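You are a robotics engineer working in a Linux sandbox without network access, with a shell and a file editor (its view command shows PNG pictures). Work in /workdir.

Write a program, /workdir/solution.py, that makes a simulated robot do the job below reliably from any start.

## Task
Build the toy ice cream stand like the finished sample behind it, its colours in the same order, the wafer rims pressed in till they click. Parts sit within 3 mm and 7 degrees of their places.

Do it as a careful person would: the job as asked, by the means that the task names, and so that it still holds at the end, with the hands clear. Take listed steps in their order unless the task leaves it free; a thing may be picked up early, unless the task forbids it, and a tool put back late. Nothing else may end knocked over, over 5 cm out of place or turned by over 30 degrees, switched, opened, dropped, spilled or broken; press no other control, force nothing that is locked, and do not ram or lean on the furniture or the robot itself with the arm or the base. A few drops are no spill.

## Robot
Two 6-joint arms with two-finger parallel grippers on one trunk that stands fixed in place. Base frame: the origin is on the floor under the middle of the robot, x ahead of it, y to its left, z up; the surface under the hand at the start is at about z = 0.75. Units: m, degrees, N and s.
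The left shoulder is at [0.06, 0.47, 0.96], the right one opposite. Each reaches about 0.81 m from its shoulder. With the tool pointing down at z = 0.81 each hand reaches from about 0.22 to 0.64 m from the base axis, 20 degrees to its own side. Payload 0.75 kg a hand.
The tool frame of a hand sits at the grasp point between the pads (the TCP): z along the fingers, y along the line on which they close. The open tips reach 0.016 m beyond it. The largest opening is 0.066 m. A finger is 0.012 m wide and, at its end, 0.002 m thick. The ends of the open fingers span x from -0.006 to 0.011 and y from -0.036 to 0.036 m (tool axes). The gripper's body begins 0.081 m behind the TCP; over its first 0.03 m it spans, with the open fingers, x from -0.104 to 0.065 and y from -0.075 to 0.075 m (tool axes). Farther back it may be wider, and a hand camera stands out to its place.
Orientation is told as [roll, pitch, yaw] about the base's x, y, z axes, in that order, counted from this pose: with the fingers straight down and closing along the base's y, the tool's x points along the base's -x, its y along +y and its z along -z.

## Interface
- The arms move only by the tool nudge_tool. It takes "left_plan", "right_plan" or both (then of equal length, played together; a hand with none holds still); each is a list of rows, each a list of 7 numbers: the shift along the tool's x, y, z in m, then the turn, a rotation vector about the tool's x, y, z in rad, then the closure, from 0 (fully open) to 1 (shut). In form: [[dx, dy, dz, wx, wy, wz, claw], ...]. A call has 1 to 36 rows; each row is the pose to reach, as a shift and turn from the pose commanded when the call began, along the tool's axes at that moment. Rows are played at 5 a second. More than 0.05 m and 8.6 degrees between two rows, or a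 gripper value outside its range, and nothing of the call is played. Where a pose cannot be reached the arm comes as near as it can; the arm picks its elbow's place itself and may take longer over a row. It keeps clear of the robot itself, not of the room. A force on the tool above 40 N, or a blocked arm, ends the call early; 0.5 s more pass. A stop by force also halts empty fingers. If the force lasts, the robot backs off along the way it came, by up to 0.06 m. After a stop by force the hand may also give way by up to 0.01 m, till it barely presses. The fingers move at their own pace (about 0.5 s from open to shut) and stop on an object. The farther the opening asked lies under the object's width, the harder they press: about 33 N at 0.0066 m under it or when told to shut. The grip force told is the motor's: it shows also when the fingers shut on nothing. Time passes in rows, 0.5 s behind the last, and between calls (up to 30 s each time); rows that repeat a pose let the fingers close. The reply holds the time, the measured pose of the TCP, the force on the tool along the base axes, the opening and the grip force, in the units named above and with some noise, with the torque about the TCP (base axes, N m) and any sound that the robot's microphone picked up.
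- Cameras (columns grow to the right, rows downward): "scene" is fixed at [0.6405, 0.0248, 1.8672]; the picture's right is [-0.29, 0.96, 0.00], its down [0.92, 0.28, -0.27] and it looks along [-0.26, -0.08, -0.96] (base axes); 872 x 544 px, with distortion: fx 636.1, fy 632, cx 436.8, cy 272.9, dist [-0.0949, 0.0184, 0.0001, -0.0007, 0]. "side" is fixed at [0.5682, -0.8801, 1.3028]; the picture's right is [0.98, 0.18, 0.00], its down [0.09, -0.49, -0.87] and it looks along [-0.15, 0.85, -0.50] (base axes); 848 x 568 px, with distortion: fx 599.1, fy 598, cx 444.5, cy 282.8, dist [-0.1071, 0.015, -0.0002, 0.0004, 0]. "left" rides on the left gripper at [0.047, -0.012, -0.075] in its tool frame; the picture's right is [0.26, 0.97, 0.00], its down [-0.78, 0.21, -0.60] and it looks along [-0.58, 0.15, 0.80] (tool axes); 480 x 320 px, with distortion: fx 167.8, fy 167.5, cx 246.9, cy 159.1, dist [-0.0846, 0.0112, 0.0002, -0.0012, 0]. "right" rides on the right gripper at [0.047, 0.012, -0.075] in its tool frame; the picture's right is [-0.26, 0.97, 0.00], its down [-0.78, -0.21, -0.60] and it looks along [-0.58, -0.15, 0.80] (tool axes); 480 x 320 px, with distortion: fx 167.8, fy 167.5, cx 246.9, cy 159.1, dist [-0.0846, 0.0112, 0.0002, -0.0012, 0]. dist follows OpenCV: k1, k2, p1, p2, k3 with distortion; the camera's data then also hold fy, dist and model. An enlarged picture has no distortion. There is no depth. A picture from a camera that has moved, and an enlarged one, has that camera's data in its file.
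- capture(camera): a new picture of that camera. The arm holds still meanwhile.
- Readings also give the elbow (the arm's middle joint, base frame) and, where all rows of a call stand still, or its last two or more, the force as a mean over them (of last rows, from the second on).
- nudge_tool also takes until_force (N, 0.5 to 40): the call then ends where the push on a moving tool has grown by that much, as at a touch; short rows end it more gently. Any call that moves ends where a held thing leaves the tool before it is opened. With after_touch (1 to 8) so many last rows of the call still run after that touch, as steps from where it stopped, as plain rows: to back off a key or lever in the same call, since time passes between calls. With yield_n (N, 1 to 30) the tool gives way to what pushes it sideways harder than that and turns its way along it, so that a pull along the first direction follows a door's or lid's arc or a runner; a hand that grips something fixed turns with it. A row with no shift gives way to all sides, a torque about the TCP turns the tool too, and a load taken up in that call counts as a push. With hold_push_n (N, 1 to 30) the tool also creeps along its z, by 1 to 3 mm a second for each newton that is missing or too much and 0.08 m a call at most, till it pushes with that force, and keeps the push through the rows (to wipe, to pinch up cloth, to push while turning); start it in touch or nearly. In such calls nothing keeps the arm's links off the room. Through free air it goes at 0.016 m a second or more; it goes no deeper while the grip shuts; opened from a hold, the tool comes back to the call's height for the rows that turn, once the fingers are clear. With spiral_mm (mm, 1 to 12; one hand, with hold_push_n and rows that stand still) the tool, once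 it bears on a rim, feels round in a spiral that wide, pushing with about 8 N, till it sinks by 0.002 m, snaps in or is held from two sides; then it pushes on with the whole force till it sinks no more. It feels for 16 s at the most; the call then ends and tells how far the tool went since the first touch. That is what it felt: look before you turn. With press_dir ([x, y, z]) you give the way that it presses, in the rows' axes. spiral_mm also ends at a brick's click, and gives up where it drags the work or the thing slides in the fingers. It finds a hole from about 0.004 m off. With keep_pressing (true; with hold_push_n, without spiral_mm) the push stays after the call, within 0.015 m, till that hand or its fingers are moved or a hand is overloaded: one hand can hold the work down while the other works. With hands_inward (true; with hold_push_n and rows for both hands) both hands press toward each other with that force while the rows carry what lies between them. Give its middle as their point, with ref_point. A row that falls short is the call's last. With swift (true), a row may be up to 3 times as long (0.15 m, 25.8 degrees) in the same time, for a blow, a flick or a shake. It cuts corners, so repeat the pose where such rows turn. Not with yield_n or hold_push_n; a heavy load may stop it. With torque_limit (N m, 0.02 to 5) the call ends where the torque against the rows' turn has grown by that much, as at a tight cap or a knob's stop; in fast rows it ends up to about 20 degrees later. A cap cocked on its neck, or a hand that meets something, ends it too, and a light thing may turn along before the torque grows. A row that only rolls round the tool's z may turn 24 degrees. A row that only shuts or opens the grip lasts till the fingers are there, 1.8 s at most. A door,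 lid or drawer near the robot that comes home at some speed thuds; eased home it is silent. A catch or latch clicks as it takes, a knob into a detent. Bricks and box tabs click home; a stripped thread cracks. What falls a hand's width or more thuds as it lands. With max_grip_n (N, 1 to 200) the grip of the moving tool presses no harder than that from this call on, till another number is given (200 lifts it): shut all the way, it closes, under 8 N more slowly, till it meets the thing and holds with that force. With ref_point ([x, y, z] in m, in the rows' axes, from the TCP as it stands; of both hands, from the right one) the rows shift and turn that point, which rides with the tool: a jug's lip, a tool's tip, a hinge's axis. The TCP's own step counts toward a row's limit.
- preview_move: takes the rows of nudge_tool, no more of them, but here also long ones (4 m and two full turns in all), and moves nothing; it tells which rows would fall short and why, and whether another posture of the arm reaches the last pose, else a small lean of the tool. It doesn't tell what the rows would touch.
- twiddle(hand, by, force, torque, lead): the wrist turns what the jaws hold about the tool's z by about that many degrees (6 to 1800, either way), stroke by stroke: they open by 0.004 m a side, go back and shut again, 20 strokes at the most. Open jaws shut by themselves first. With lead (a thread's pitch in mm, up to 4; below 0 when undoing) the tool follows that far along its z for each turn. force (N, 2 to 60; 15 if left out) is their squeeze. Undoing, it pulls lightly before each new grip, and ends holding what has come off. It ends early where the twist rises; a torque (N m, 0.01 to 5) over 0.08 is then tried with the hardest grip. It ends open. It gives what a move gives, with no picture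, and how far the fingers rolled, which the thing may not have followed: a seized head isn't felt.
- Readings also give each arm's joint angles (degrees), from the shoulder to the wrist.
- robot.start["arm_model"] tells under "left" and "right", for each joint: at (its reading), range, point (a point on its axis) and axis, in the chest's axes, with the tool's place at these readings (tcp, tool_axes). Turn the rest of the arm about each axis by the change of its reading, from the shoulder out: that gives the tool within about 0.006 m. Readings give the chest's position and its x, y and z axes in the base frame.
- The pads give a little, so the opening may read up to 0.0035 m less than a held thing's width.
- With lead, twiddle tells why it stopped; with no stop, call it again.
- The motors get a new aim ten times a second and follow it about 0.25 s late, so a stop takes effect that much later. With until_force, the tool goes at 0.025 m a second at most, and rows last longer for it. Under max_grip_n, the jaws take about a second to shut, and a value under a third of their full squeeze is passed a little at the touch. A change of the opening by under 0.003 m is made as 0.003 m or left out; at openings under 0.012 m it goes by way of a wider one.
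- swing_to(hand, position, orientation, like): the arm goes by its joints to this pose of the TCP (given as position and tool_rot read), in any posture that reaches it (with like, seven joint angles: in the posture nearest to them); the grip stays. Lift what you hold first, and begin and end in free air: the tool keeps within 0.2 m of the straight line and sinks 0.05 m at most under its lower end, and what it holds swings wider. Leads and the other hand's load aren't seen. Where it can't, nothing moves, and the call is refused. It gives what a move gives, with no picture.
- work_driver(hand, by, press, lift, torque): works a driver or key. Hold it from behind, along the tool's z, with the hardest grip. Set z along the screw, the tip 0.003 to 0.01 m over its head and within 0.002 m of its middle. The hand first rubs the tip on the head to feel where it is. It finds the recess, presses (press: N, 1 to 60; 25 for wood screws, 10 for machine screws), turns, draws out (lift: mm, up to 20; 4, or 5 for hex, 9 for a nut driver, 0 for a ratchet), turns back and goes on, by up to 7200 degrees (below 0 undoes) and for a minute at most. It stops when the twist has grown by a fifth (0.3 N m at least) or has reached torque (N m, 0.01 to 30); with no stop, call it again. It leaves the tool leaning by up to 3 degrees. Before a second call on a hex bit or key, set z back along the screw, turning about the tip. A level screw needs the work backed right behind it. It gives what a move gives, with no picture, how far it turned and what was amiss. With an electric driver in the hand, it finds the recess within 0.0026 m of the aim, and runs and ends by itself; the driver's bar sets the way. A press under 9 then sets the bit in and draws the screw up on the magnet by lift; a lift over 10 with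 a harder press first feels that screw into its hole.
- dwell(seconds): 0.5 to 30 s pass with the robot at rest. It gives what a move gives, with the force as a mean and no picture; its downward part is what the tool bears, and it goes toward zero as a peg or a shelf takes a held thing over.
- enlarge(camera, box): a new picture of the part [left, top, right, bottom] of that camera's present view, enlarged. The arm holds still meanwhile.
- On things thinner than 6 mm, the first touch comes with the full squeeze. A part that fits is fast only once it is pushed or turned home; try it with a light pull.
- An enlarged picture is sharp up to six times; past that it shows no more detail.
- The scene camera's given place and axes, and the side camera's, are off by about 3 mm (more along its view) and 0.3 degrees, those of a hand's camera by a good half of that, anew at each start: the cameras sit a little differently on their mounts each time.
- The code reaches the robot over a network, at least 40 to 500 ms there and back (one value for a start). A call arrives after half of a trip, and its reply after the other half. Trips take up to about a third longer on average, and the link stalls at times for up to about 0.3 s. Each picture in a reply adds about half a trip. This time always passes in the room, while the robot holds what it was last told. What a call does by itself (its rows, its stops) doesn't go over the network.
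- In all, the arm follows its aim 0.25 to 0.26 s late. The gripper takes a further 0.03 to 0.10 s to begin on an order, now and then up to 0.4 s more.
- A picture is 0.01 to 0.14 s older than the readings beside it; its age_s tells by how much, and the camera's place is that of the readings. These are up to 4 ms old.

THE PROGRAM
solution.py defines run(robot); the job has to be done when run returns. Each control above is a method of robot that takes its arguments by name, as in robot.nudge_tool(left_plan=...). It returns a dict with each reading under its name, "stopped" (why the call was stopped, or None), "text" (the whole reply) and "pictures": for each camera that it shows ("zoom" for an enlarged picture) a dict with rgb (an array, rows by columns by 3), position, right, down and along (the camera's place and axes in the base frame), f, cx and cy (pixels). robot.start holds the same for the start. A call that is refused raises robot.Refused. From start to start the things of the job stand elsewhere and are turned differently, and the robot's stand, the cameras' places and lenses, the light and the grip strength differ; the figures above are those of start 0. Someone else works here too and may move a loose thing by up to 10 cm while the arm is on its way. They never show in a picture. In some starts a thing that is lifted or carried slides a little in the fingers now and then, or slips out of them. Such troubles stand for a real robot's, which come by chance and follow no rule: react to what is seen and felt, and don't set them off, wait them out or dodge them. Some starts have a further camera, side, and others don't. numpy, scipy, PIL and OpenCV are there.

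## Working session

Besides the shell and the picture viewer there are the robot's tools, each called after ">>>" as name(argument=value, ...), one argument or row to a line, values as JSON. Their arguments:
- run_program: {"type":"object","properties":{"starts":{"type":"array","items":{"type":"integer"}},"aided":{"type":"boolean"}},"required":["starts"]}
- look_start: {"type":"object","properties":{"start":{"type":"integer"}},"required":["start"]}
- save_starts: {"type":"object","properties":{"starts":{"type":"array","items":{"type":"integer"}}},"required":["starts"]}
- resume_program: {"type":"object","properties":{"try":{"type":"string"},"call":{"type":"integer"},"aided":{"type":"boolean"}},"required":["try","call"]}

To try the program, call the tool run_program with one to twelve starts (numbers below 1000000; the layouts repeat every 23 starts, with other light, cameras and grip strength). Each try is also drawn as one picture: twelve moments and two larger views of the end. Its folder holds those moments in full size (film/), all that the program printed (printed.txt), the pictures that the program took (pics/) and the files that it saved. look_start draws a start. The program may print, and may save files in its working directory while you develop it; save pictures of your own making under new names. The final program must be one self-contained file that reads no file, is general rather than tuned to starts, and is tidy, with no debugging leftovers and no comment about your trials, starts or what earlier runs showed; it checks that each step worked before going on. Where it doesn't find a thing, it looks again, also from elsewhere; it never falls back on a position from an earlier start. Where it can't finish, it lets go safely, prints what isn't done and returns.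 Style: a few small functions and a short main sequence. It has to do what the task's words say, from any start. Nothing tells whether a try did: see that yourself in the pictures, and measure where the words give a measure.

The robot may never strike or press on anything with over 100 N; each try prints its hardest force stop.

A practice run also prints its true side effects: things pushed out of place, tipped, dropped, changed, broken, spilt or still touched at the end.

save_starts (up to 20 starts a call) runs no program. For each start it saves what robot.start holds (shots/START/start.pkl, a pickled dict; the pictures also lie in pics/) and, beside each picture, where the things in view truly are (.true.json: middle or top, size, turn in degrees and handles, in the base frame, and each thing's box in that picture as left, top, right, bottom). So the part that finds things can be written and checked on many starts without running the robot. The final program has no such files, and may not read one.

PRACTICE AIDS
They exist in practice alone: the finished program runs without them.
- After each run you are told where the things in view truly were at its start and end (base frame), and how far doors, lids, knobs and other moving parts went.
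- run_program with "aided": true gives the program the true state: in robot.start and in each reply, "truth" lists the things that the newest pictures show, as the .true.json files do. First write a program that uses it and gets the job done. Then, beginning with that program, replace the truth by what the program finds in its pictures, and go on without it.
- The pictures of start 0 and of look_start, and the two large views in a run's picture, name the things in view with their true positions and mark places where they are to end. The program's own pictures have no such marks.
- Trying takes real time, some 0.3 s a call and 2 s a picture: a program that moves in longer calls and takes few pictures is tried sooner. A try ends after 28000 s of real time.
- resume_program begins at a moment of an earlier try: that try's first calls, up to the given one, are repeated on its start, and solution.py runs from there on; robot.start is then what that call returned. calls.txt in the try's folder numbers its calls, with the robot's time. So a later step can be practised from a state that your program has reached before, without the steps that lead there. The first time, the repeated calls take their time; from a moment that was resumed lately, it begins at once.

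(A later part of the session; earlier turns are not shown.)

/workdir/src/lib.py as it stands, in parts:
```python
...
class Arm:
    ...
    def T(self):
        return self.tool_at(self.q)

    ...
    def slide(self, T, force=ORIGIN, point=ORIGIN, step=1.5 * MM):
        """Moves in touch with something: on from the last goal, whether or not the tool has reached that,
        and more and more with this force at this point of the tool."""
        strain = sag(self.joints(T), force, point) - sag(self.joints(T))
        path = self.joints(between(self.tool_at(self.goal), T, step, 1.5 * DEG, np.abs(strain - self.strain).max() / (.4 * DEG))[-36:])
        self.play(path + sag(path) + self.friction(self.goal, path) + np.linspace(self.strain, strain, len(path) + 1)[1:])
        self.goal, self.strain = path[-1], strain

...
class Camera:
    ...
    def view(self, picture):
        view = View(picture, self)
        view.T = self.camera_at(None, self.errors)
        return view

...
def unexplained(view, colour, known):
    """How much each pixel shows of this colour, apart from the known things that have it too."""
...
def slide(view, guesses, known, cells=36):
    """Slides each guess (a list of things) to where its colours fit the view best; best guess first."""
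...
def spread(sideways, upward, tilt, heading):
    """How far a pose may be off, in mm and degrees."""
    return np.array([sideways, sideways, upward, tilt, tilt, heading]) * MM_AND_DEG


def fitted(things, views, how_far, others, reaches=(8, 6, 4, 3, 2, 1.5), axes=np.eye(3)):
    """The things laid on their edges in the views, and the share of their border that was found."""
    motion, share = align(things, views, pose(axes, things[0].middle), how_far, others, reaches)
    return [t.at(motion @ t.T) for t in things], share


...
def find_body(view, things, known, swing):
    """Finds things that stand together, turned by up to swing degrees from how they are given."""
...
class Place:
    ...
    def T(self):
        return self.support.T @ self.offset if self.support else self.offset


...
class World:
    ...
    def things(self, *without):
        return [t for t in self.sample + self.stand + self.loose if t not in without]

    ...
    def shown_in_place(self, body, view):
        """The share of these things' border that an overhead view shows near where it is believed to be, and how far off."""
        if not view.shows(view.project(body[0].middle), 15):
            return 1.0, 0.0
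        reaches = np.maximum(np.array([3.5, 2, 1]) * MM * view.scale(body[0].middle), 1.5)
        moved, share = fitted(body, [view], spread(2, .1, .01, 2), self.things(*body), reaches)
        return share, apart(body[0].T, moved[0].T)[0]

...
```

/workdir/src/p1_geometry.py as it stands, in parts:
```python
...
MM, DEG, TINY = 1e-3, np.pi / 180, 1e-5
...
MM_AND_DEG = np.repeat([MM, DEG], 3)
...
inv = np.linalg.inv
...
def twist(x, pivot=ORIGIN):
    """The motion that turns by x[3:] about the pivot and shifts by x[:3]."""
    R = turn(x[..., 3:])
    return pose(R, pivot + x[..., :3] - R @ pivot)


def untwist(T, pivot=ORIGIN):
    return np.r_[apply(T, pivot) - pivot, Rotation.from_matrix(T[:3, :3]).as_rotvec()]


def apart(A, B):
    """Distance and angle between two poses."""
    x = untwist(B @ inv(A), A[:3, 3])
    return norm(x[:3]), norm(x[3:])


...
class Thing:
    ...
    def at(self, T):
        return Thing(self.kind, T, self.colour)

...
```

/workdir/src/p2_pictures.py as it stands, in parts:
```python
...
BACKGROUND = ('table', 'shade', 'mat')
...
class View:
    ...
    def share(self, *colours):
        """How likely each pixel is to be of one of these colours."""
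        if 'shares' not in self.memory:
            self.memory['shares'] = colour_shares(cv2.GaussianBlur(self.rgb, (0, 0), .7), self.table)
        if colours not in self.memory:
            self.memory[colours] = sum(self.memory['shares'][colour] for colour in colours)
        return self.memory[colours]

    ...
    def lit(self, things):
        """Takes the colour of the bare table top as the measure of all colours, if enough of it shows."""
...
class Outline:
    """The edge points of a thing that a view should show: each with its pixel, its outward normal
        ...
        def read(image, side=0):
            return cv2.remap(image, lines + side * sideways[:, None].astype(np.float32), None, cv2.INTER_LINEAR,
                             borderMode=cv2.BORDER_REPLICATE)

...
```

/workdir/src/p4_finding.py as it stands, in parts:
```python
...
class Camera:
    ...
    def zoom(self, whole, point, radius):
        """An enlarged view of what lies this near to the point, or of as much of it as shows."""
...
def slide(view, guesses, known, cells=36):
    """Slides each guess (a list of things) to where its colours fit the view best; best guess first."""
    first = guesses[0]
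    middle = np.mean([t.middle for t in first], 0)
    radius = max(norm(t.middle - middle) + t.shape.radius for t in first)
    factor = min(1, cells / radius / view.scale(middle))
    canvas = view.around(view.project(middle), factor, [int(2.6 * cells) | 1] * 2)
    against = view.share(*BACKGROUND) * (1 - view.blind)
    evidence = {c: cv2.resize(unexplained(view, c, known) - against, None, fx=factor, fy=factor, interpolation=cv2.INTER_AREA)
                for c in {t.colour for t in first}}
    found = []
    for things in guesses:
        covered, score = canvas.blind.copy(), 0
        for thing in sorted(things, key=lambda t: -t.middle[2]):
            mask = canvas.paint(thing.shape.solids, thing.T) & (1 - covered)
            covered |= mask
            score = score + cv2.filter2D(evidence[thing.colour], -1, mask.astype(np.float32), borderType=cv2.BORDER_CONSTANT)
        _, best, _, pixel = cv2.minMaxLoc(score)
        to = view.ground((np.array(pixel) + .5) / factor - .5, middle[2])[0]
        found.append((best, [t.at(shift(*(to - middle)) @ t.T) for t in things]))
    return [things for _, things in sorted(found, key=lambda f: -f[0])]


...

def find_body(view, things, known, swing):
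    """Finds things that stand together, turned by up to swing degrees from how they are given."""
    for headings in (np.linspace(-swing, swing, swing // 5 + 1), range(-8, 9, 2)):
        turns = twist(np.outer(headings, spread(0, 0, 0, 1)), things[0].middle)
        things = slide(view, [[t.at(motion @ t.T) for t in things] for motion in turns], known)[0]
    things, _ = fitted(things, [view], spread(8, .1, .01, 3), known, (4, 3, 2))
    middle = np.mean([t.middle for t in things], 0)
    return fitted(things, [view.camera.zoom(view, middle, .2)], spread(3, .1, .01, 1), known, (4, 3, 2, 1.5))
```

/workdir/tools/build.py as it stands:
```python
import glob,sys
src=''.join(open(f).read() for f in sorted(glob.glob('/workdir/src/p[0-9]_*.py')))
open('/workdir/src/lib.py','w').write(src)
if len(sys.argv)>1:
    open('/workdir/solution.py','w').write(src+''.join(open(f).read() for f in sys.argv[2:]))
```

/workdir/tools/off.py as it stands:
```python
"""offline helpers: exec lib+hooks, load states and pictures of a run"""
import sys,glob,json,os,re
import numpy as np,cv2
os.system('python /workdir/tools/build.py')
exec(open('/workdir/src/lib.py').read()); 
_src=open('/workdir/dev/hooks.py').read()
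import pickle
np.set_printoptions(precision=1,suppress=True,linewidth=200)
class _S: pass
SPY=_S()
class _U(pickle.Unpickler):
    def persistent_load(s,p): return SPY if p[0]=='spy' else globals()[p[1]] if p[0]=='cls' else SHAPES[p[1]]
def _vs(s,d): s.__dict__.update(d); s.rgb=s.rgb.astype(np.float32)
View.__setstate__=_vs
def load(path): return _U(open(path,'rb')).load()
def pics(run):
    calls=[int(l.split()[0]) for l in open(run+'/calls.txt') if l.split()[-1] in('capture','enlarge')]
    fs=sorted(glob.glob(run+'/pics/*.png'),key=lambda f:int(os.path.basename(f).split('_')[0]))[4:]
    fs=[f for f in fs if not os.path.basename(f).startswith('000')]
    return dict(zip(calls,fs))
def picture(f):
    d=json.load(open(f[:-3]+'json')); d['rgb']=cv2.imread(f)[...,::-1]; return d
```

```bash
cd /workdir && for r in 19 12; do echo == $r; grep -n -E "PICK|PUT|Trying|survey new: \[\(|shows|^A |swung|PRESS" runs/037_start$r/log.txt | cut -c1-150 | tail -42; done
```

```text
== 19
24:#107 PUT base [539.4  92.2 753.7]
44:#132 t=290 cpu=65 PICK pillar red [ 431.7 -254.2  790. ] tilt 0 right usual [  0  48   0   0   9 -10] w 23.8 tool 10 q [ 26.7  25.2 107.3  14.2  40
49:#144 PUT base [ 530.1 -123.3  753.7]
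66:      shows pillar 0.55
69:#163 t=341 cpu=68 PICK deck teal [374.7 -19.4 755. ] tilt 0 right usual [ 0  5  0  0 -1 30] w 55.8 tool 30 q [45.5 43.3 87.1 43.5 37.5 93.2]
74:#177 PUT base [532.5 -15.4 817.7]
92:      shows deck 0.69
95:#201 t=400 cpu=71 PICK cone brown [367.9 198.6 761.8] tilt 71 left usual [ 0 69 30  0 10 20] w 54.0 tool 51 q [ -68.    35.6  116.2   62.5   57.4 -
100:#212 PUT base [535.3  51.8 775.7]
118:#231 t=454 cpu=74 PICK cone brown [ 329.  -453.9  761.4] tilt 71 right usual [ 0 69 30  0 10 30] w 54.0 tool 41 q [ -30.5   25.6  131.6   46.7   5
123:#242 PUT base [529.7 -84.2 775.8]
137:#259 t=508 cpu=76 PICK cone brown [639.1 325.9 761. ] tilt 72 left usual [  0  69  30   0  10 -40] w 54.0 tool 32 q [  2.3  61.6  49.1 -38.3  72. 
142:#272 PUT base [532.5 -16.4 775.8]
143:      swung edges 0.69 vs 0.45 ERR[ 1.4 -1.5 -0.7] 0.9 -7.7
152:      swung edges 0.67 vs 0.62 ERR[ 5.2 -8.1 -2.7] -0.3 -8.0 !!
161:#292 t=568 cpu=82 PICK rim tan [386.1 342.3 758.5] tilt 0 left usual [ 0.  12.7  0.   0.   8.  40. ] w 50.9 tool 40 q [  -0.6   23.4  143.  -116.3
166:#303 PUT base [530.4 -83.7 837. ]
182:Trying again: the rim does not sit in its place
183:      shows cone 0.00
184:A cone has left its place.
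187:#330 t=635 cpu=96 PICK rim tan [530.4 -82.3 849.6] tilt 2 right usual [  0.   12.7   0.    0.    5.  -20. ] w 50.9 tool 18 q [ 35.1  49.1  51.5  1
193:#348 PRESS 1
214:#384 t=743 cpu=109 PICK rim tan [377.9 248.8 758.5] tilt 0 left usual [ 0.  12.7  0.   0.   8.  30. ] w 50.9 tool 30 q [-41.4  41.5  91.   11.7  7
219:#397 PUT base [533.1 -15.2 837.2]
233:#420 PRESS 0
250:#443 t=846 cpu=119 PICK rim tan [392.3 164.  758.5] tilt 0 left usual [ 0.  12.7  0.   0.   8.  20. ] w 50.9 tool 20 q [-31.1  35.6  99.2 -32.3  4
255:#454 PUT base [537.5  53.6 837.3]
270:#477 PRESS -1
285:#498 t=948 cpu=130 PICK scoop pink [ 421.1 -370.8  775.8] tilt 0 right usual [  0  26   0   0   7 -40] w 48.0 tool 40 q [ 32.   37.8 100.  -30.   
290:#510 PUT base [537.4  53.  840.1]
304:#533 t=1010 cpu=140 PICK scoop green [ 419.4 -457.1  775.8] tilt 0 right usual [  0  26   0   0   7 -30] w 48.0 tool 30 q [ 14.3  32.3 105.7 -21.9
309:#544 PUT base [534.  -15.5 840.5]
323:#565 t=1068 cpu=149 PICK scoop purple [ 615.6 -202.8  775.8] tilt 0 right usual [  0  26   0   0   7 -20] w 48.5 tool 20 q [ 20.2  57.   52.4  21.
328:#578 PUT base [530.8 -82.8 840.7]
342:Trying again: no part that is needed is found within reach
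345:Trying again: no part that is needed is found within reach
366:Trying again: no part that is needed is found within reach
369:Trying again: no part that is needed is found within reach
398:Trying again: no part that is needed is found within reach
401:Trying again: no part that is needed is found within reach
422:Trying again: no part that is needed is found within reach
425:Trying again: no part that is needed is found within reach
== 12
24:#95 t=212 cpu=76 PICK cone brown [558.6 206.9 761.2] tilt 72 left IMPROV [ 0.  69.  10.9  1.1  7.2 78.4] w 50.9 tool 19 q [ -21.2   60.9   45.5  -1
29:#110 PUT None [473.3 324.6 750.8]
40:#125 t=272 cpu=79 PICK pillar red [ 444.5 -114.2  790. ] tilt 0 right usual [  0  48   0   0   9 -20] w 23.8 tool 20 q [ 36.5  43.7  75.   19.2  61
45:#136 PUT base [531.3 -56.1 753.8]
66:#159 t=322 cpu=82 PICK pillar red [293.7  16.1 790. ] tilt 0 left usual [ 0 48  0  0  9  0] w 23.8 tool 0 q [-62.3  41.4  77.1   0.2  61.  -97.3]
71:#171 PUT base [522.2 158.3 753.8]
92:#195 t=373 cpu=89 PICK cone brown [380.5  14.1 771.7] tilt 72 left usual [  0  69  30   0  10 -70] w 54.0 tool 2 q [ -51.    47.9   67.7   -1.3   6
97:#207 PUT None [290.  130.9 750.8]
108:#221 t=423 cpu=91 PICK deck teal [381.5  42.8 755. ] tilt 0 left usual [ 0.   5.   0.   0.   0.5 20. ] w 55.8 tool 20 q [ -47.3   41.    88.8  -21
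112:Trying again: the fingers did not get the deck
113:   #242 survey new: [('deck', [342.0, -36.0, 755.0], 0), ('cone', [282.0, 107.0, 764.0], 71)] missing []
115:#242 t=452 cpu=94 PICK deck teal [342.4 -36.2 755. ] tilt 0 left usual [ 0.   5.   0.   0.   0.5 20. ] w 55.8 tool 20 q [ -56.6   47.1   76.4  -15
120:#254 PUT base [524.9  50.2 817.8]
151:#288 t=518 cpu=106 PICK cone brown [590.1 497.8 760.3] tilt 71 left IMPROV [ 0.  63.6 -7.5  1.1  7.1 64.5] w 49.4 tool 20 q [ 12.3  43.6  80.8 -24
156:#300 PUT None [ 393.3 -125.4  750.8]
162:      swung edges 0.91 vs 0.75 ERR[-0.  -0.5 -0.9] -0.7 -
168:#316 t=575 cpu=110 PICK cone brown [446.1 346.7 762. ] tilt 72 left usual [  0  69  30   0  10 -30] w 54.0 tool 42 q [  -1.2   22.9  140.9 -122.7 
173:#328 PUT base [523.  118.  775.8]
189:#344 t=623 cpu=113 PICK cone brown [281.7 107.4 763.5] tilt 71 left usual [  0  69  30   0  10 -40] w 54.0 tool 31 q [-66.6  53.9  63.9  13.2  89.
194:#358 PUT base [524.6  50.4 775.8]
204:      swung edges 0.66 vs 0.58 ERR[ 17.7 -26.5  20.4] 90.0 -0.7 !!
213:#377 t=674 cpu=116 PICK cone brown [ 368.8 -101.6  761.2] tilt 71 right usual [  0  69  30   0  10 -40] w 54.0 tool 31 q [ 66.7  49.9  73.6 -33.8 
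218:#389 PUT base [527.6 -17.3 775.8]
236:#409 t=724 cpu=122 PICK rim tan [337.6 429.5 758.5] tilt 0 left usual [ 0.  12.7  0.   0.   8.  30. ] w 50.9 tool 30 q [  5.9  28.  120.1 -21.8  5
241:#420 PUT base [526.6 -17.7 836.9]
283:#463 PRESS 1
298:      shows cone 0.00
299:A cone has left its place.
300:   #484 survey new: [('cone', [528.0, 52.0, 813.0], 4)] missing []
305:Trying again: no part that is needed is found within reach
308:Trying again: no part that is needed is found within reach
309:   #535 survey new: [('scoop', [316.0, -182.0, 776.0], 0), ('scoop', [293.0, 198.0, 776.0], 0), ('scoop', [418.0, -260.0, 776.0], 0), ('cone', [52
311:Trying again: no part that is needed is found within reach
312:   #539 survey new: [('cone', [523.0, 51.0, 801.0], 4)] missing []
314:Trying again: no part that is needed is found within reach
315:   #586 survey new: [('scoop', [316.0, -182.0, 776.0], 0), ('scoop', [293.0, 198.0, 776.0], 0), ('scoop', [418.0, -260.0, 776.0], 0), ('cone', [52
317:Trying again: no part that is needed is found within reach
318:   #590 survey new: [('cone', [524.0, 51.0, 800.0], 3)] missing []
320:Trying again: no part that is needed is found within reach
321:   #637 survey new: [('scoop', [316.0, -182.0, 776.0], 0), ('scoop', [293.0, 198.0, 776.0], 0), ('scoop', [418.0, -260.0, 776.0], 0), ('cone', [52
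323:Trying again: no part that is needed is found within reach
326:Trying again: no part that is needed is found within reach
```

```bash
cd /workdir && sed -n '142,192p' runs/037_start19/log.txt | cut -c1-160; sed -n '105,113p;292,304p' runs/037_start12/log.txt | cut -c1-170; grep -A8 "PICK deck" runs/037_start21/log.txt | head -12 | cut -c1-170
```

```text
#272 PUT base [532.5 -16.4 775.8]
      swung edges 0.69 vs 0.45 ERR[ 1.4 -1.5 -0.7] 0.9 -7.7
   #278 in_hand gap 50.7/54.0 [ 0.1 -0.8  1.3][-1.9 -0.7  1.8] share 0.41 FAR ERR[ 1.4 -1.5 -0.7] 0.9 -7.7
   #278 refit deck [ 0.6 -0.7  0. ][-0.   0.  -0.2] share 0.80   ERR[ 0.1 -1.   0. ] 0.0 -0.6
   #278 lower q [-40.   42.8  60.  -26.5  39.7  32.1] tool 41
      #279 at [ 2.8  2.7 20.9][ 0.2 -0.5  0.1] F [-3.5  1.9  0. ]
      #280 at [-1.9  0.1 19.4][-0.   0.4 -0. ] F [-5.8  4.6  0.5]
      #281 at [-0.2 -1.5 23.2][-0.2 -0.  -0.2] F [-7.7  5.1 -0.3]
      #282 at [-0.8  0.1 20.6][-0.   0.1 -0.2] F [ 5.5 -4.8 -0.6]
      #283 at [ 2.5 -1.7  4.1][-0.6 -0.4 -0. ] F [0.8 0.  6.9]
      swung edges 0.67 vs 0.62 ERR[ 5.2 -8.1 -2.7] -0.3 -8.0 !!
   #284 in_hand gap 50.7/54.0 [-0.5  0.2  0.2][ 0.1  0.7 -0.3] share 0.66  ERR[ 1.7 -1.8 -0.5] -0.8 -9.5 !!
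   #284 refit deck [0.7 0.8 0. ][-0.   0.  -0.1] share 0.60   ERR[ 0.8 -0.3  0. ] 0.0 -0.8
   sits_at True [ 1.  -1.5  3.8][-0.2  0.1  0.3]
   #290 refit cone [-1.8 -0.7 -4.2][-1.1  1.5  0.1] share 0.77   ERR[ 0.9 -1.8 -0.7] 2.1 -0.4
   #290 refit deck [-0.5  0.6  0. ][0.  0.  0.3] share 0.64   ERR[0.3 0.3 0.1] 0.0 -0.5
   sits_at True [ 1.5  1.6 -0.6][  1.    2.3 120.1]
   #292 survey new: [] missing []
      TRUE base [0.531, -0.011, 0.758] -93.0 de(0,0,73;1,0) pi(108,1,44;0,0) pi(-108,-1,44;1,0) co(0,0,61;1,0) co(-68,-2,61;1,0) co(68,1,61;1,0)
#292 t=568 cpu=82 PICK rim tan [386.1 342.3 758.5] tilt 0 left usual [ 0.  12.7  0.   0.   8.  40. ] w 50.9 tool 40 q [  -0.6   23.4  143.  -116.3   33.2  -21.1
   #296 refit rim [0.2 0.1 0.1][-0.  -0.  -0.1] share 1.00   ERR[ 0.5 -0.3  0.7] 0.0 -0.3
   #298 refit rim [-0.  -0.1  0.1][-0.  -0.  -0.1] share 0.97   ERR[ 0.5 -0.4  0.8] 0.0 -0.4
   #301 shut 49.9
   #303 in_hand gap 49.9/50.9 [1.1 1.2 0.4][-0.2 -0.4  0.1] share 0.98  ERR[ 0.  -0.2 -0. ] 0.6 0.1
#303 PUT base [530.4 -83.7 837. ]
   #308 in_hand gap 49.9/50.9 [-0.1 -0.1  0.1][0.2 0.5 0.1] share 0.98  ERR[ 0.3 -1.1  1.1] 0.0 -0.5
   #308 refit deck [-0.1 -1.2 -0. ][ 0.  -0.   0.1] share 0.83   ERR[ 0.1 -0.9 -0. ] 0.0 -0.4
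   #308 lower q [-51.7  59.3  35.5  14.3  47.5 150.1] tool 41
      #309 at [ 0.3 -1.8 16.5][-0.2 -0.4 -0.2] F [ 0.6 -0.4  2.7]
      #310 at [ 0.7  2.4 15.2][0.4 0.4 0.3] F [ 0.8 -0.7 -0.9]
      #311 at [ 1.5  1.5 11.6][0.1 0.1 0.4] F [ 5.8 -6.7 -0.6]
      #312 at [ 0.8  1.9 11.4][0.2 0.3 0.2] F [ 3.  -3.  -0.3]
      #313 at [ 1.   0.5 11.6][-0.2  0.1 -0. ] F [  7.1 -10.   -1. ]
      #314 at [ 1.6 -1.1  5.3][-0.8 -0.6 -0.1] F [-4.9  5.2  6.6]
   #315 in_hand gap 49.9/50.9 [-0. -0. -0.][-0.  -0.2  0.1] share 1.00  ERR[-0.3 -0.7  1.2] -0.4 -0.5
   #315 refit deck [ 1.  -0.1 -0. ][ 0.   0.  -0.4] share 0.96   ERR[ 0.1 -1.  -0. ] -1.0 -0.8
   sits_at True [0.9 0.3 4.6][-0.6 -0.   0.3]
   #323 refit rim [-1.4  2.1 -0.6][-1.5 -0.  -4.5] share 0.79   ERR[ 0.3 -0.3  1.7] 0.0 -0.0
   #323 refit deck [-0.8  1.3 -0. ][ 0.  -0.   0.1] share 0.99   ERR[ 0.3 -0.7 -0. ] 0.0 0.3
   sits_at False [-1.4 -0.2  4.1][ -1.3   2.1 115.7]
Trying again: the rim does not sit in its place
      shows cone 0.00
A cone has left its place.
   #330 survey new: [] missing [('cone', 'brown')]
      TRUE base [0.531, -0.011, 0.758] -93.0 de(-1,-0,73;0,0) pi(108,1,44;0,0) pi(-108,-1,44;0,0) co(-1,-0,61;0,0) co(-69,-1,61;0,0) co(68,1,62;0,2) ri(66,0,98;
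#330 t=635 cpu=96 PICK rim tan [530.4 -82.3 849.6] tilt 2 right usual [  0.   12.7   0.    0.    5.  -20. ] w 50.9 tool 18 q [ 35.1  49.1  51.5  16.5  65.7 -52.
   #336 refit rim [-0.2  0.1 -1. ][ 0.4  0.1 -0.2] share 0.99   ERR[ 0.1 -0.3  0.7] -0.4 -0.2
   #338 refit rim [-0.1 -0.1  0.1][-0.3  0.6 -0. ] share 0.96   ERR[ 0.1 -0.3  0.8] 0.1 -0.2
   sits_at True [-1.3 -0.5  3.2][ -0.5   2.5 115.5]
   #348 survey new: [] missing [('cone', 'brown')]
      TRUE base [0.531, -0.011, 0.758] -93.0 de(-1,-0,73;0,0) pi(108,1,44;0,0) pi(-108,-1,44;0,0) co(-1,-0,61;0,0) co(-69,-1,61;0,0) co(68,1,62;0,2) ri(66,0,98;
   #219 refit cone [0.4 2.6 1.2][ 0.1  0.7 -1.1] share 0.97   ERR[0.5 0.4 0.8] -0.3 -
   #221 survey new: [] missing []
      TRUE base [0.525, 0.052, 0.758] -88.0 pi(108,0,44;0,0) pi(-108,1,44;0,0)
#221 t=423 cpu=91 PICK deck teal [381.5  42.8 755. ] tilt 0 left usual [ 0.   5.   0.   0.   0.5 20. ] w 55.8 tool 20 q [ -47.3   41.    88.8  -21.8   36.6 -123.5]
   #225 refit deck [-0.  0. -0.][-0.  0.  0.] share 1.00   ERR[-0.6 -0.5  0.1] 0.0 0.2
   #227 refit deck [-20.    3.   -0.1][-0.  -0.  -0.7] share 0.45 FAR  ERR[ 0.6 86.5 -0. ] 0.0 0.5 !!
   #234 shut 0.0
Trying again: the fingers did not get the deck
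   #242 survey new: [('deck', [342.0, -36.0, 755.0], 0), ('cone', [282.0, 107.0, 764.0], 71)] missing []
      #473 tip [ 6.   5.7 21.3] tool 30 F [-4.6 -3.8 12.3]
      #474 tip [ 5.9  5.5 21. ] tool 30 F [-1.7 -2.  16.7]
      #475 {} None heard: snap
      #475 tip [ 5.2  5.4 19.9] tool 30 F [ 3.4  3.  21.9]
      #476 tip [ 5.9  6.3 20.8] tool 30 F [3.9 3.4 5.1]
      #477 tip [ 4.5  5.  42.6] tool 29 F [-0.7  0.  -3.2]
      shows cone 0.00
A cone has left its place.
   #484 survey new: [('cone', [528.0, 52.0, 813.0], 4)] missing []
      TRUE base [0.526, 0.052, 0.758] -88.0 de(0,0,73;0,0) pi(108,-1,44;0,0) pi(-108,-0,44;0,0) co(-68,0,61;0,0) co(68,1,61;0,0) co(0,0,61;0,0) ri(68,1,96;0,0)
FLAVOURS {-1: 'pink', 0: 'green', 1: 'purple'} 
   #486 survey new: [] missing []
      TRUE base [0.526, 0.052, 0.758] -88.0 de(0,0,73;0,0) pi(108,-1,44;0,0) pi(-108,-0,44;0,0) co(-68,0,61;0,0) co(68,1,61;0,0) co(0,0,61;0,0) ri(68,1,96;0,0)
#159 t=294 cpu=70 PICK deck teal [375.6 -26.  755. ] tilt 0 right usual [ 0  5  0  0  2 10] w 55.8 tool 10 q [ 52.9  45.5  77.7   6.9  47.6 139.7]
   #164 refit deck [ 0.1 -0.1  0. ][-0. -0.  0.] share 1.00   ERR[0.3 0.3 0.1] 0.0 0.1
   #166 refit deck [ 0. -0.  0.][-0. -0.  0.] share 1.00   ERR[0.3 0.3 0.2] 0.0 0.1
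   #173 shut 0.0
      #174 {} None right hand out of reach, approached as far as the arm can: row 1 (row 1: the arm can't take that pose from this posture; short by 0.0 m and 4.0 degrees
Trying again: the fingers did not get the deck
   #180 survey new: [('deck', [392.0, -18.0, 755.0], 0)] missing []
      TRUE base [0.483, -0.06, 0.758] -88.0 pi(-108,1,44;0,0) pi(107,-1,44;-1,0)
#180 t=324 cpu=73 PICK deck teal [392.1 -17.5 755. ] tilt 0 right usual [  0   5   0   0   2 -10] w 55.8 tool 10 q [ 52.3  49.1  70.2   6.5  51.4 -39.9]
   #185 refit deck [ 0.1  0.  -0. ][-0.  0. -0.] share 1.00   ERR[-0.2 -0.1  0.1] 0.0 -0.3
   #187 refit deck [-0.  0. -0.][-0.  0. -0.] share 1.00   ERR[-0.2 -0.   0. ] 0.0 -0.3
   #192 shut 55.2
```

```bash
cd /workdir && grep -h "#174" runs/037_start21/log.txt | cut -c1-600; sed -n '160,176p' runs/037_start21/calls.txt; grep -h "out of reach" runs/03[4567]*/log.txt | cut -c1-250 | head; ls runs/037_start12/pics | sed -n '1,400p' | tail -60 | head -8; python - <<'E'
exec(open('/workdir/tools/off.py').read())
r='/workdir/runs/037_start12'; P=pics(r)
f=[f for f in sorted(glob.glob(r+'/survey*.pkl')) if int(f[-8:-4])<484][-1]; w=load(f)[0]; n=int(f[-8:-4]); print(f)
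z=[P[k] for k in sorted(P) if k>n and 'zoom' in P[k]]
v=w.camera.view(picture(z[0])); print(v.table,w.camera.table)
im=cv2.imread(z[0])
for key,t in w.built.items():
    if t.kind in('cone','rim'):
        print(key,w.shown_in_place([t],v),fitted([t],[v],spread(2,.1,.01,2),w.things(t),(8,5,3,2,1.5))[1],t.middle*1000)
        for p in Outline(t,v,w.things(t)).pixels: cv2.circle(im,tuple(int(x) for x in p),1,(0,255,255),-1)
cv2.imwrite('/workdir/v/a.png',im)
E
```

```text
      #174 {} None right hand out of reach, approached as far as the arm can: row 1 (row 1: the arm can't take that pose from this posture; short by 0.0 m and 4.0 degrees)
160 297.0 s enlarge
161 298.3 s nudge_tool
162 303.8 s nudge_tool
163 304.7 s nudge_tool
164 304.9 s capture
165 306.2 s nudge_tool
166 306.4 s capture
167 308.4 s nudge_tool
168 309.3 s nudge_tool
169 310.2 s nudge_tool
170 311.1 s nudge_tool
171 312.0 s nudge_tool
172 312.9 s nudge_tool
173 314.5 s nudge_tool
174 316.6 s nudge_tool
175 318.7 s nudge_tool
176 324.2 s nudge_tool
      #237 {} None left hand out of reach, approached as far as the arm can: row 5 (row 5: the arm would meet the robot's body; short by 0.004 m and 0.0 degrees)
      #433 {} None right hand out of reach, approached as far as the arm can: row 5 (row 5: joint 6 at its end (1 is at the shoulder); short by 0.014 m and 5.0 degrees)
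      #434 {} None right hand out of reach, approached as far as the arm can: row 1 (row 1: joint 6 at its end (1 is at the shoulder); short by 0.005 m and 6.0 degrees)
      #435 {} None right hand out of reach, approached as far as the arm can: row 1 (row 1: joint 6 at its end (1 is at the shoulder); short by 0.01 m and 5.0 degrees)
      #174 {} None right hand out of reach, approached as far as the arm can: row 1 (row 1: the arm can't take that pose from this posture; short by 0.0 m and 4.0 degrees)
502_scene.json
502_scene.png
503_zoom.json
503_zoom.png
506_right.json
506_right.png
520_scene.json
520_scene.png
/workdir/runs/037_start12/survey0479.pkl
[176. 166. 137.] [176. 166. 137.]
('cone', -1) (np.float64(1.0), np.float64(0.0026297864118334504)) 1.0 [525.9 119.4 810.5]
('cone', 0) (np.float64(1.0), np.float64(0.0022359298544372035)) 1.0 [527.6  51.5 810.5]
('cone', 1) (np.float64(0.0), np.float64(1.1102230246251565e-16)) 0.0 [529.4 -16.5 810.5]
('rim', 1) (np.float64(0.9818181818181818), np.float64(0.001998631169066522)) 0.9818181818181818 [529.4 -16.5 845.4]
```

View /workdir/v/a.png

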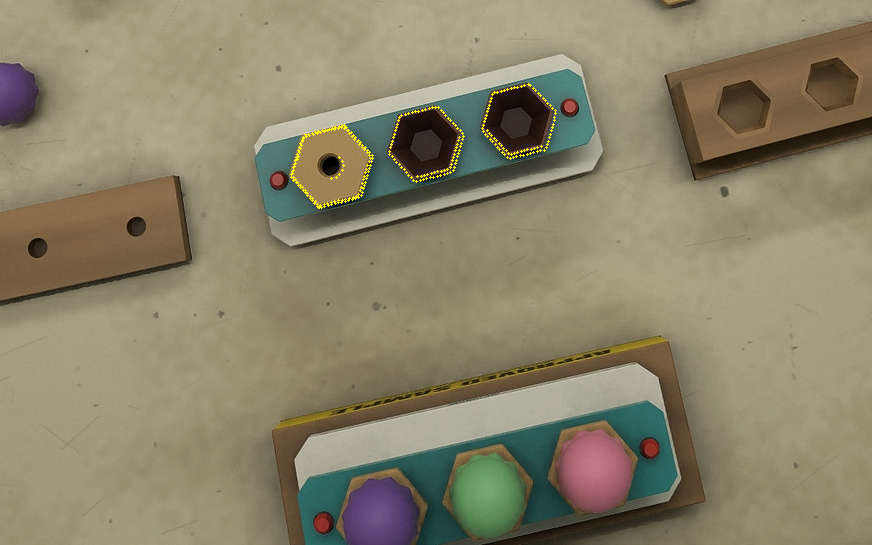

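```bash
cd /workdir && sed -n '478,485p' runs/037_start12/calls.txt; python - <<'E'
exec(open('/workdir/tools/off.py').read())
r='/workdir/runs/037_start12'; P=pics(r)
w=load(r+'/survey0479.pkl')[0]
print([(k,P[k][-14:]) for k in P if 479<k<485])
w.view=w.camera.view(picture(P[480])).lit(w.things())
print(w.shown_in_place(w.stand,w.view))
v=w.camera.view(picture(P[481]))
t=w.built['cone',0]
for i in range(3):
  print(w.shown_in_place([t],v))
w.camera.zoom=lambda *a:v
found,sh=find_body(w.view,w.stand,w.things(*w.stand),45); print(sh,untwist(found[0].T@inv(w.base.T),w.base.middle)/MM_AND_DEG)
for thing,new in zip(w.stand,found): thing.T=new.T
v=w.camera.view(picture(P[482]))
for k,t in w.built.items(): print(k,w.shown_in_place([t],v))
E
```

```text
478 844.2 s nudge_tool
479 849.7 s nudge_tool
480 850.0 s capture
481 851.2 s enlarge
482 851.7 s enlarge
483 852.2 s enlarge
484 852.7 s enlarge
485 854.1 s capture
[(480, '/520_scene.png'), (481, 's/521_zoom.png'), (482, 's/522_zoom.png'), (483, 's/523_zoom.png'), (484, 's/524_zoom.png')]
(np.float64(0.6259842519685039), np.float64(0.003129326204372183))
(np.float64(1.0), np.float64(0.0022359298544372035))
(np.float64(1.0), np.float64(0.0022359298544372035))
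(np.float64(1.0), np.float64(0.0022359298544372035))
0.14814814814814814 [260.6 -39.3  -0.    0.   -0.   13. ]
('pillar', 1) (1.0, 0.0)
('pillar', -1) (np.float64(0.0), np.float64(1.5700924586837752e-16))
('deck', 0) (1.0, 0.0)
('cone', -1) (np.float64(0.0), np.float64(0.0006278530873241312))
('cone', 0) (1.0, 0.0)
('cone', 1) (1.0, 0.0)
('rim', 1) (1.0, 0.0)
```

```bash
cd /workdir && python - <<'E'
exec(open('/workdir/tools/off.py').read())
r='/workdir/runs/037_start12'; P=pics(r)
w=load(r+'/survey0479.pkl')[0]
view=w.view=w.camera.view(picture(P[480])).lit(w.things())
things,known=w.stand,w.things(*w.stand)
for headings in (np.linspace(-45,45,10), range(-8, 9, 2)):
    turns = twist(np.outer(headings, spread(0, 0, 0, 1)), things[0].middle)
    things = slide(view, [[t.at(motion @ t.T) for t in things] for motion in turns], known)[0]
    print(untwist(things[0].T@inv(w.base.T),w.base.middle)/MM_AND_DEG)
ims=[np.clip(128+127*(unexplained(view,c,known)-view.share(*BACKGROUND)),0,255).astype(np.uint8) for c in ('white','teal','brown','tan')]
cv2.imwrite('/workdir/v/a.png',np.vstack([np.hstack(ims[:2]),np.hstack(ims[2:])]))
E
```

```text
[263.  -38.4   0.    0.   -0.    5. ]
[260.6 -38.9  -0.    0.   -0.   13. ]
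```

View /workdir/v/a.png

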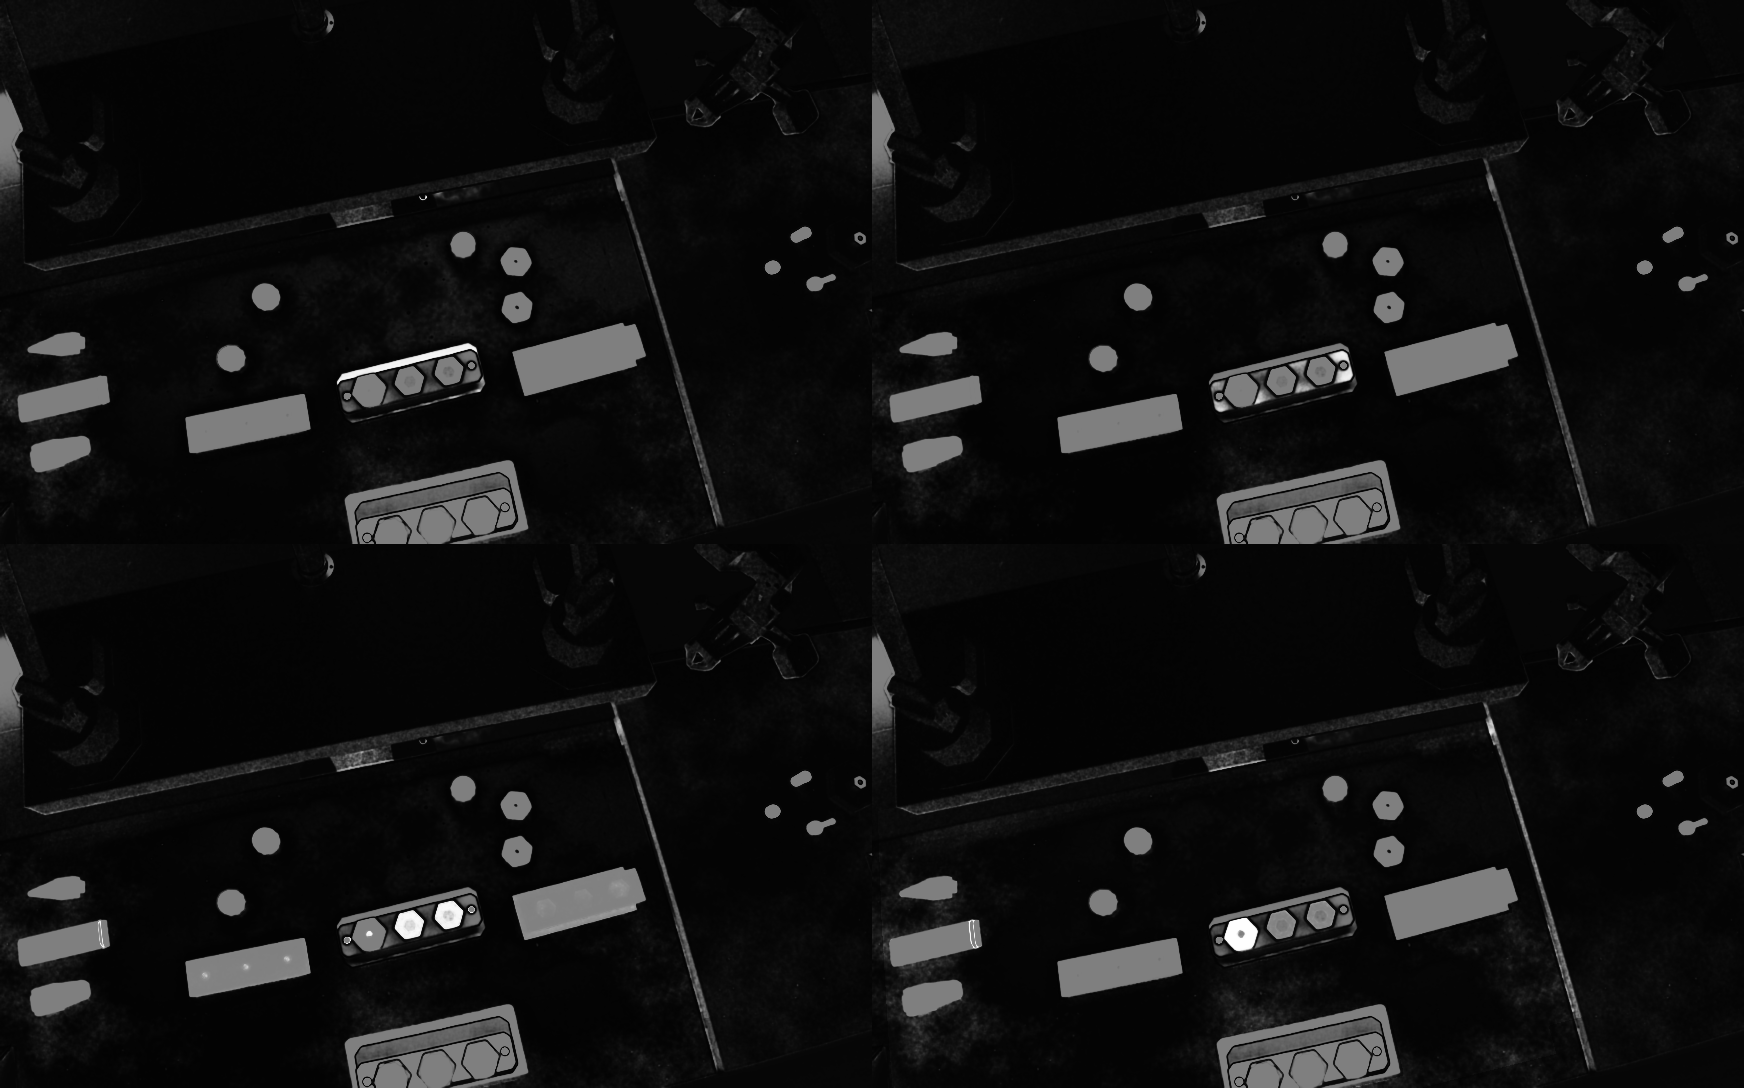

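```bash
cd /workdir && grep -l "joint 6 at its end" runs/03[4567]*/log.txt; grep -h -B7 -A8 "#433 {} None right hand out" runs/03[4567]*/log.txt | cut -c1-200; grep -h -B5 -A3 "robot's body" runs/03[4567]*/log.txt | cut -c1-200
```

```text
runs/036_start19/log.txt
Trying again: the cone is not where it was
      shows cone 0.83
      shows cone 0.83
   #426 survey new: [('cone', [499.0, -110.0, 769.0], 72)] missing []
      TRUE base [0.532, -0.013, 0.758] -93.0 de(-0,1,73;0,0) pi(108,1,44;0,0) pi(-108,0,44;0,0) co(-0,1,61;0,0) co(-68,0,61;0,0) co(90,-18,90;4,72)
#426 t=857 cpu=119 PICK cone brown [ 498.8 -110.2  769. ] tilt 72 right usual [  0  69   0   0  10 -50] w 47.5 tool 34 q [  51.6   41.9   88.1  -43.8   44.1 -139.6]
   #432 refit cone [22.3  2.5  9.6][ 8.5  9.4 19.4] share 0.50 FAR  ERR[ 19.1 -10.2 -60.3] -1.7 - !!
      #433 {} None right hand out of reach, approached as far as the arm can: row 5 (row 5: joint 6 at its end (1 is at the shoulder); short by 0.014 m and 5.0 degrees)
      #434 {} None right hand out of reach, approached as far as the arm can: row 1 (row 1: joint 6 at its end (1 is at the shoulder); short by 0.005 m and 6.0 degrees)
      #435 {} None right hand out of reach, approached as far as the arm can: row 1 (row 1: joint 6 at its end (1 is at the shoulder); short by 0.01 m and 5.0 degrees)
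   #436 refit cone [-10.4 -20.   -1. ][-4.5 -7.3 -9.1] share 0.61 FAR  ERR[  3.5 -25.7 -62.4] 0.2 - !!
   sits_at False [ 47.7 -15.9 -25.8][ 26.1 -68.6  32.6]
   #443 shut 0.0
Trying again: the fingers did not get the cone
      shows cone 0.83
      shows cone 0.83
   #229 survey new: [] missing []
      TRUE base [0.544, 0.035, 0.758] -84.0 de(-1,0,73;0,0) pi(108,1,44;0,0) pi(-109,0,44;0,0)
#229 t=401 cpu=75 PICK cone brown [253.2 333.1 761.5] tilt 72 left usual [  0  69  30   0  10 -90] w 54.0 tool 18 q [ -40.4   13.3  140.7   12.5   43.1 -165.7]
   #234 refit cone [-0.1  0.2 -0.4][-0.2 -0.1  0. ] share 1.00   ERR[ 0.3  0.6 -0.9] -0.1 -
   #236 refit cone [0. 0. 0.][-0.6  1.4  1.2] share 0.88   ERR[-0.   0.4 -0.8] -0.3 -
      #237 {} None left hand out of reach, approached as far as the arm can: row 5 (row 5: the arm would meet the robot's body; short by 0.004 m and 0.0 degrees)
   #240 shut 50.8
   #242 in_hand gap 50.6/54.0 [-0.4  1.7  1.1][0.4 3.1 0.1] share 0.98  ERR[-1.2  0.9  0.3] 3.2 -
#242 PUT None [433.3 124.1 750.8]
```

```bash
cd /workdir && export OMP_NUM_THREADS=1 OPENBLAS_NUM_THREADS=1 && cat > tools/t_stand.py <<'E'
exec(open('/workdir/tools/off.py').read())
rng=np.random.default_rng(1); res=[]
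for r in sorted(glob.glob('/workdir/runs/03[56]_start*')):
    P=pics(r); out=''
    for f in sorted(glob.glob(r+'/survey*.pkl'))[1:20:3]:
        w=load(f)[0]; n=int(f[-8:-4]); z=[P[k] for k in sorted(P) if k>n and 'scene' in P[k]]
        if not z: continue
        v=w.camera.view(picture(z[0])).lit(w.things()); w.camera.zoom=lambda *a:v
        a=rng.uniform(0,7); M=twist(np.array([.08*np.cos(a),.08*np.sin(a),0,0,0,rng.uniform(-.4,.4)]),w.base.middle)
        found,sh=find_body(v,[t.at(M@t.T) for t in w.stand],w.things(*w.stand),45)
        d=apart(found[0].T,w.base.T); ok=d[0]<.005 and d[1]<3*DEG; res.append(ok); out+=' %d:%s%.2f'%(len(w.built),'' if ok else 'BAD',sh)
    print(r[-11:],out)
print(np.mean(res))
E
python tools/t_stand.py
```

```text
035_start12  0:1.00 2:0.98 3:0.92 6:BAD0.00 7:BAD0.00 9:BAD0.00 11:BAD0.00
035_start14  0:1.00 2:0.99 3:BAD0.00 6:BAD0.00 7:BAD0.00 9:BAD0.08 11:BAD0.01
035_start15  1:0.99 3:BAD0.00 6:BAD0.00 7:BAD0.00 9:BAD0.00 11:BAD0.00
035_start16  0:1.00 3:BAD0.00 6:BAD0.00 7:BAD0.00 9:BAD0.00 11:BAD0.00
/035_start4  0:1.00 2:0.99 3:0.82 6:BAD0.00 7:BAD0.00 9:0.76 11:BAD0.00
036_start10  0:1.00 3:0.96 6:BAD0.00 7:0.66 9:0.80 11:0.64
036_start17  1:0.98 3:BAD0.00 5:BAD0.00 7:BAD0.00 8:BAD0.00 10:BAD0.04
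036_start18  0:1.00 3:0.97 4:BAD0.00 7:BAD0.00 7:BAD0.00 9:0.81 11:BAD0.00
036_start19  0:1.00 3:BAD0.00 5:BAD0.00 6:BAD0.00 5:BAD0.00 5:BAD0.00 5:BAD0.01
/036_start9  1:0.98 4:0.80 6:BAD0.00 7:BAD0.00 9:0.81 11:BAD0.04
0.36923076923076925
```

```bash
cd /workdir && export OMP_NUM_THREADS=1 OPENBLAS_NUM_THREADS=1 && python - <<'E'
import sys; sys.path.insert(0,'tools'); from sub import sub
sub('src/p4_finding.py',
 ("for thing in sorted(things, key=lambda t: -t.middle[2]):\n            mask = canvas","for thing in sorted(things, key=lambda t: -t.middle[2] - .02 * (t.kind == 'cone')):\n            mask = canvas"),
 (("def find_body(",None),'''def find_body(view, things, known, swing):
    """Finds things that stand together: where they are given, or anywhere, turned by up to swing degrees."""
    def refined(things):
        things, _ = fitted(things, [view], spread(8, .1, .01, 3), known, (4, 3, 2))
        middle = np.mean([t.middle for t in things], 0)
        return fitted(things, [view.camera.zoom(view, middle, .2)], spread(3, .1, .01, 1), known, (4, 3, 2, 1.5))

    moved = things
    for headings in (np.linspace(-swing, swing, swing // 5 + 1), range(-8, 9, 2)):
        turns = twist(np.outer(headings, spread(0, 0, 0, 1)), moved[0].middle)
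        moved = slide(view, [[t.at(motion @ t.T) for t in moved] for motion in turns], known)[0]
    return max(refined(things), refined(moved), key=lambda found: found[1])
'''))
sub('tools/t_stand.py',("found,sh=find_body(v,[t.at(M@t.T) for t in w.stand],w.things(*w.stand),45)","G=[t for t in w.stand if t.kind not in ('base','pillar')] or w.stand; found,sh=find_body(v,[t.at(M@t.T) for t in G],w.things(*w.stand),45)"),("apart(found[0].T,w.base.T)","apart(found[0].T,G[0].T)"))
E
python tools/t_stand.py
```

```text
035_start12  0:1.00 2:0.98 3:0.98 6:0.40 7:0.53 9:0.85 11:0.59
035_start14  0:1.00 2:0.99 3:0.93 6:BAD0.03 7:0.56 9:0.78 11:0.57
035_start15  1:0.99 3:0.98 6:0.59 7:0.67 9:0.87 11:0.59
035_start16  0:1.00 3:0.69 6:0.72 7:0.73 9:0.87 11:0.75
/035_start4  0:1.00 2:0.99 3:0.97 6:0.50 7:0.63 9:0.87 11:0.68
036_start10  0:1.00 3:1.00 6:0.68 7:0.72 9:0.89 11:0.68
036_start17  1:0.98 3:1.00 5:0.80 7:0.82 8:0.86 10:0.77
036_start18  0:1.00 3:0.99 4:0.72 7:0.59 7:0.59 9:0.79 11:0.48
036_start19  0:1.00 3:0.99 5:BAD0.00 6:BAD0.02 5:BAD0.07 5:BAD0.04 5:BAD0.00
/036_start9  1:0.98 4:0.73 6:0.46 7:0.59 9:0.89 11:0.68
0.9076923076923077
```

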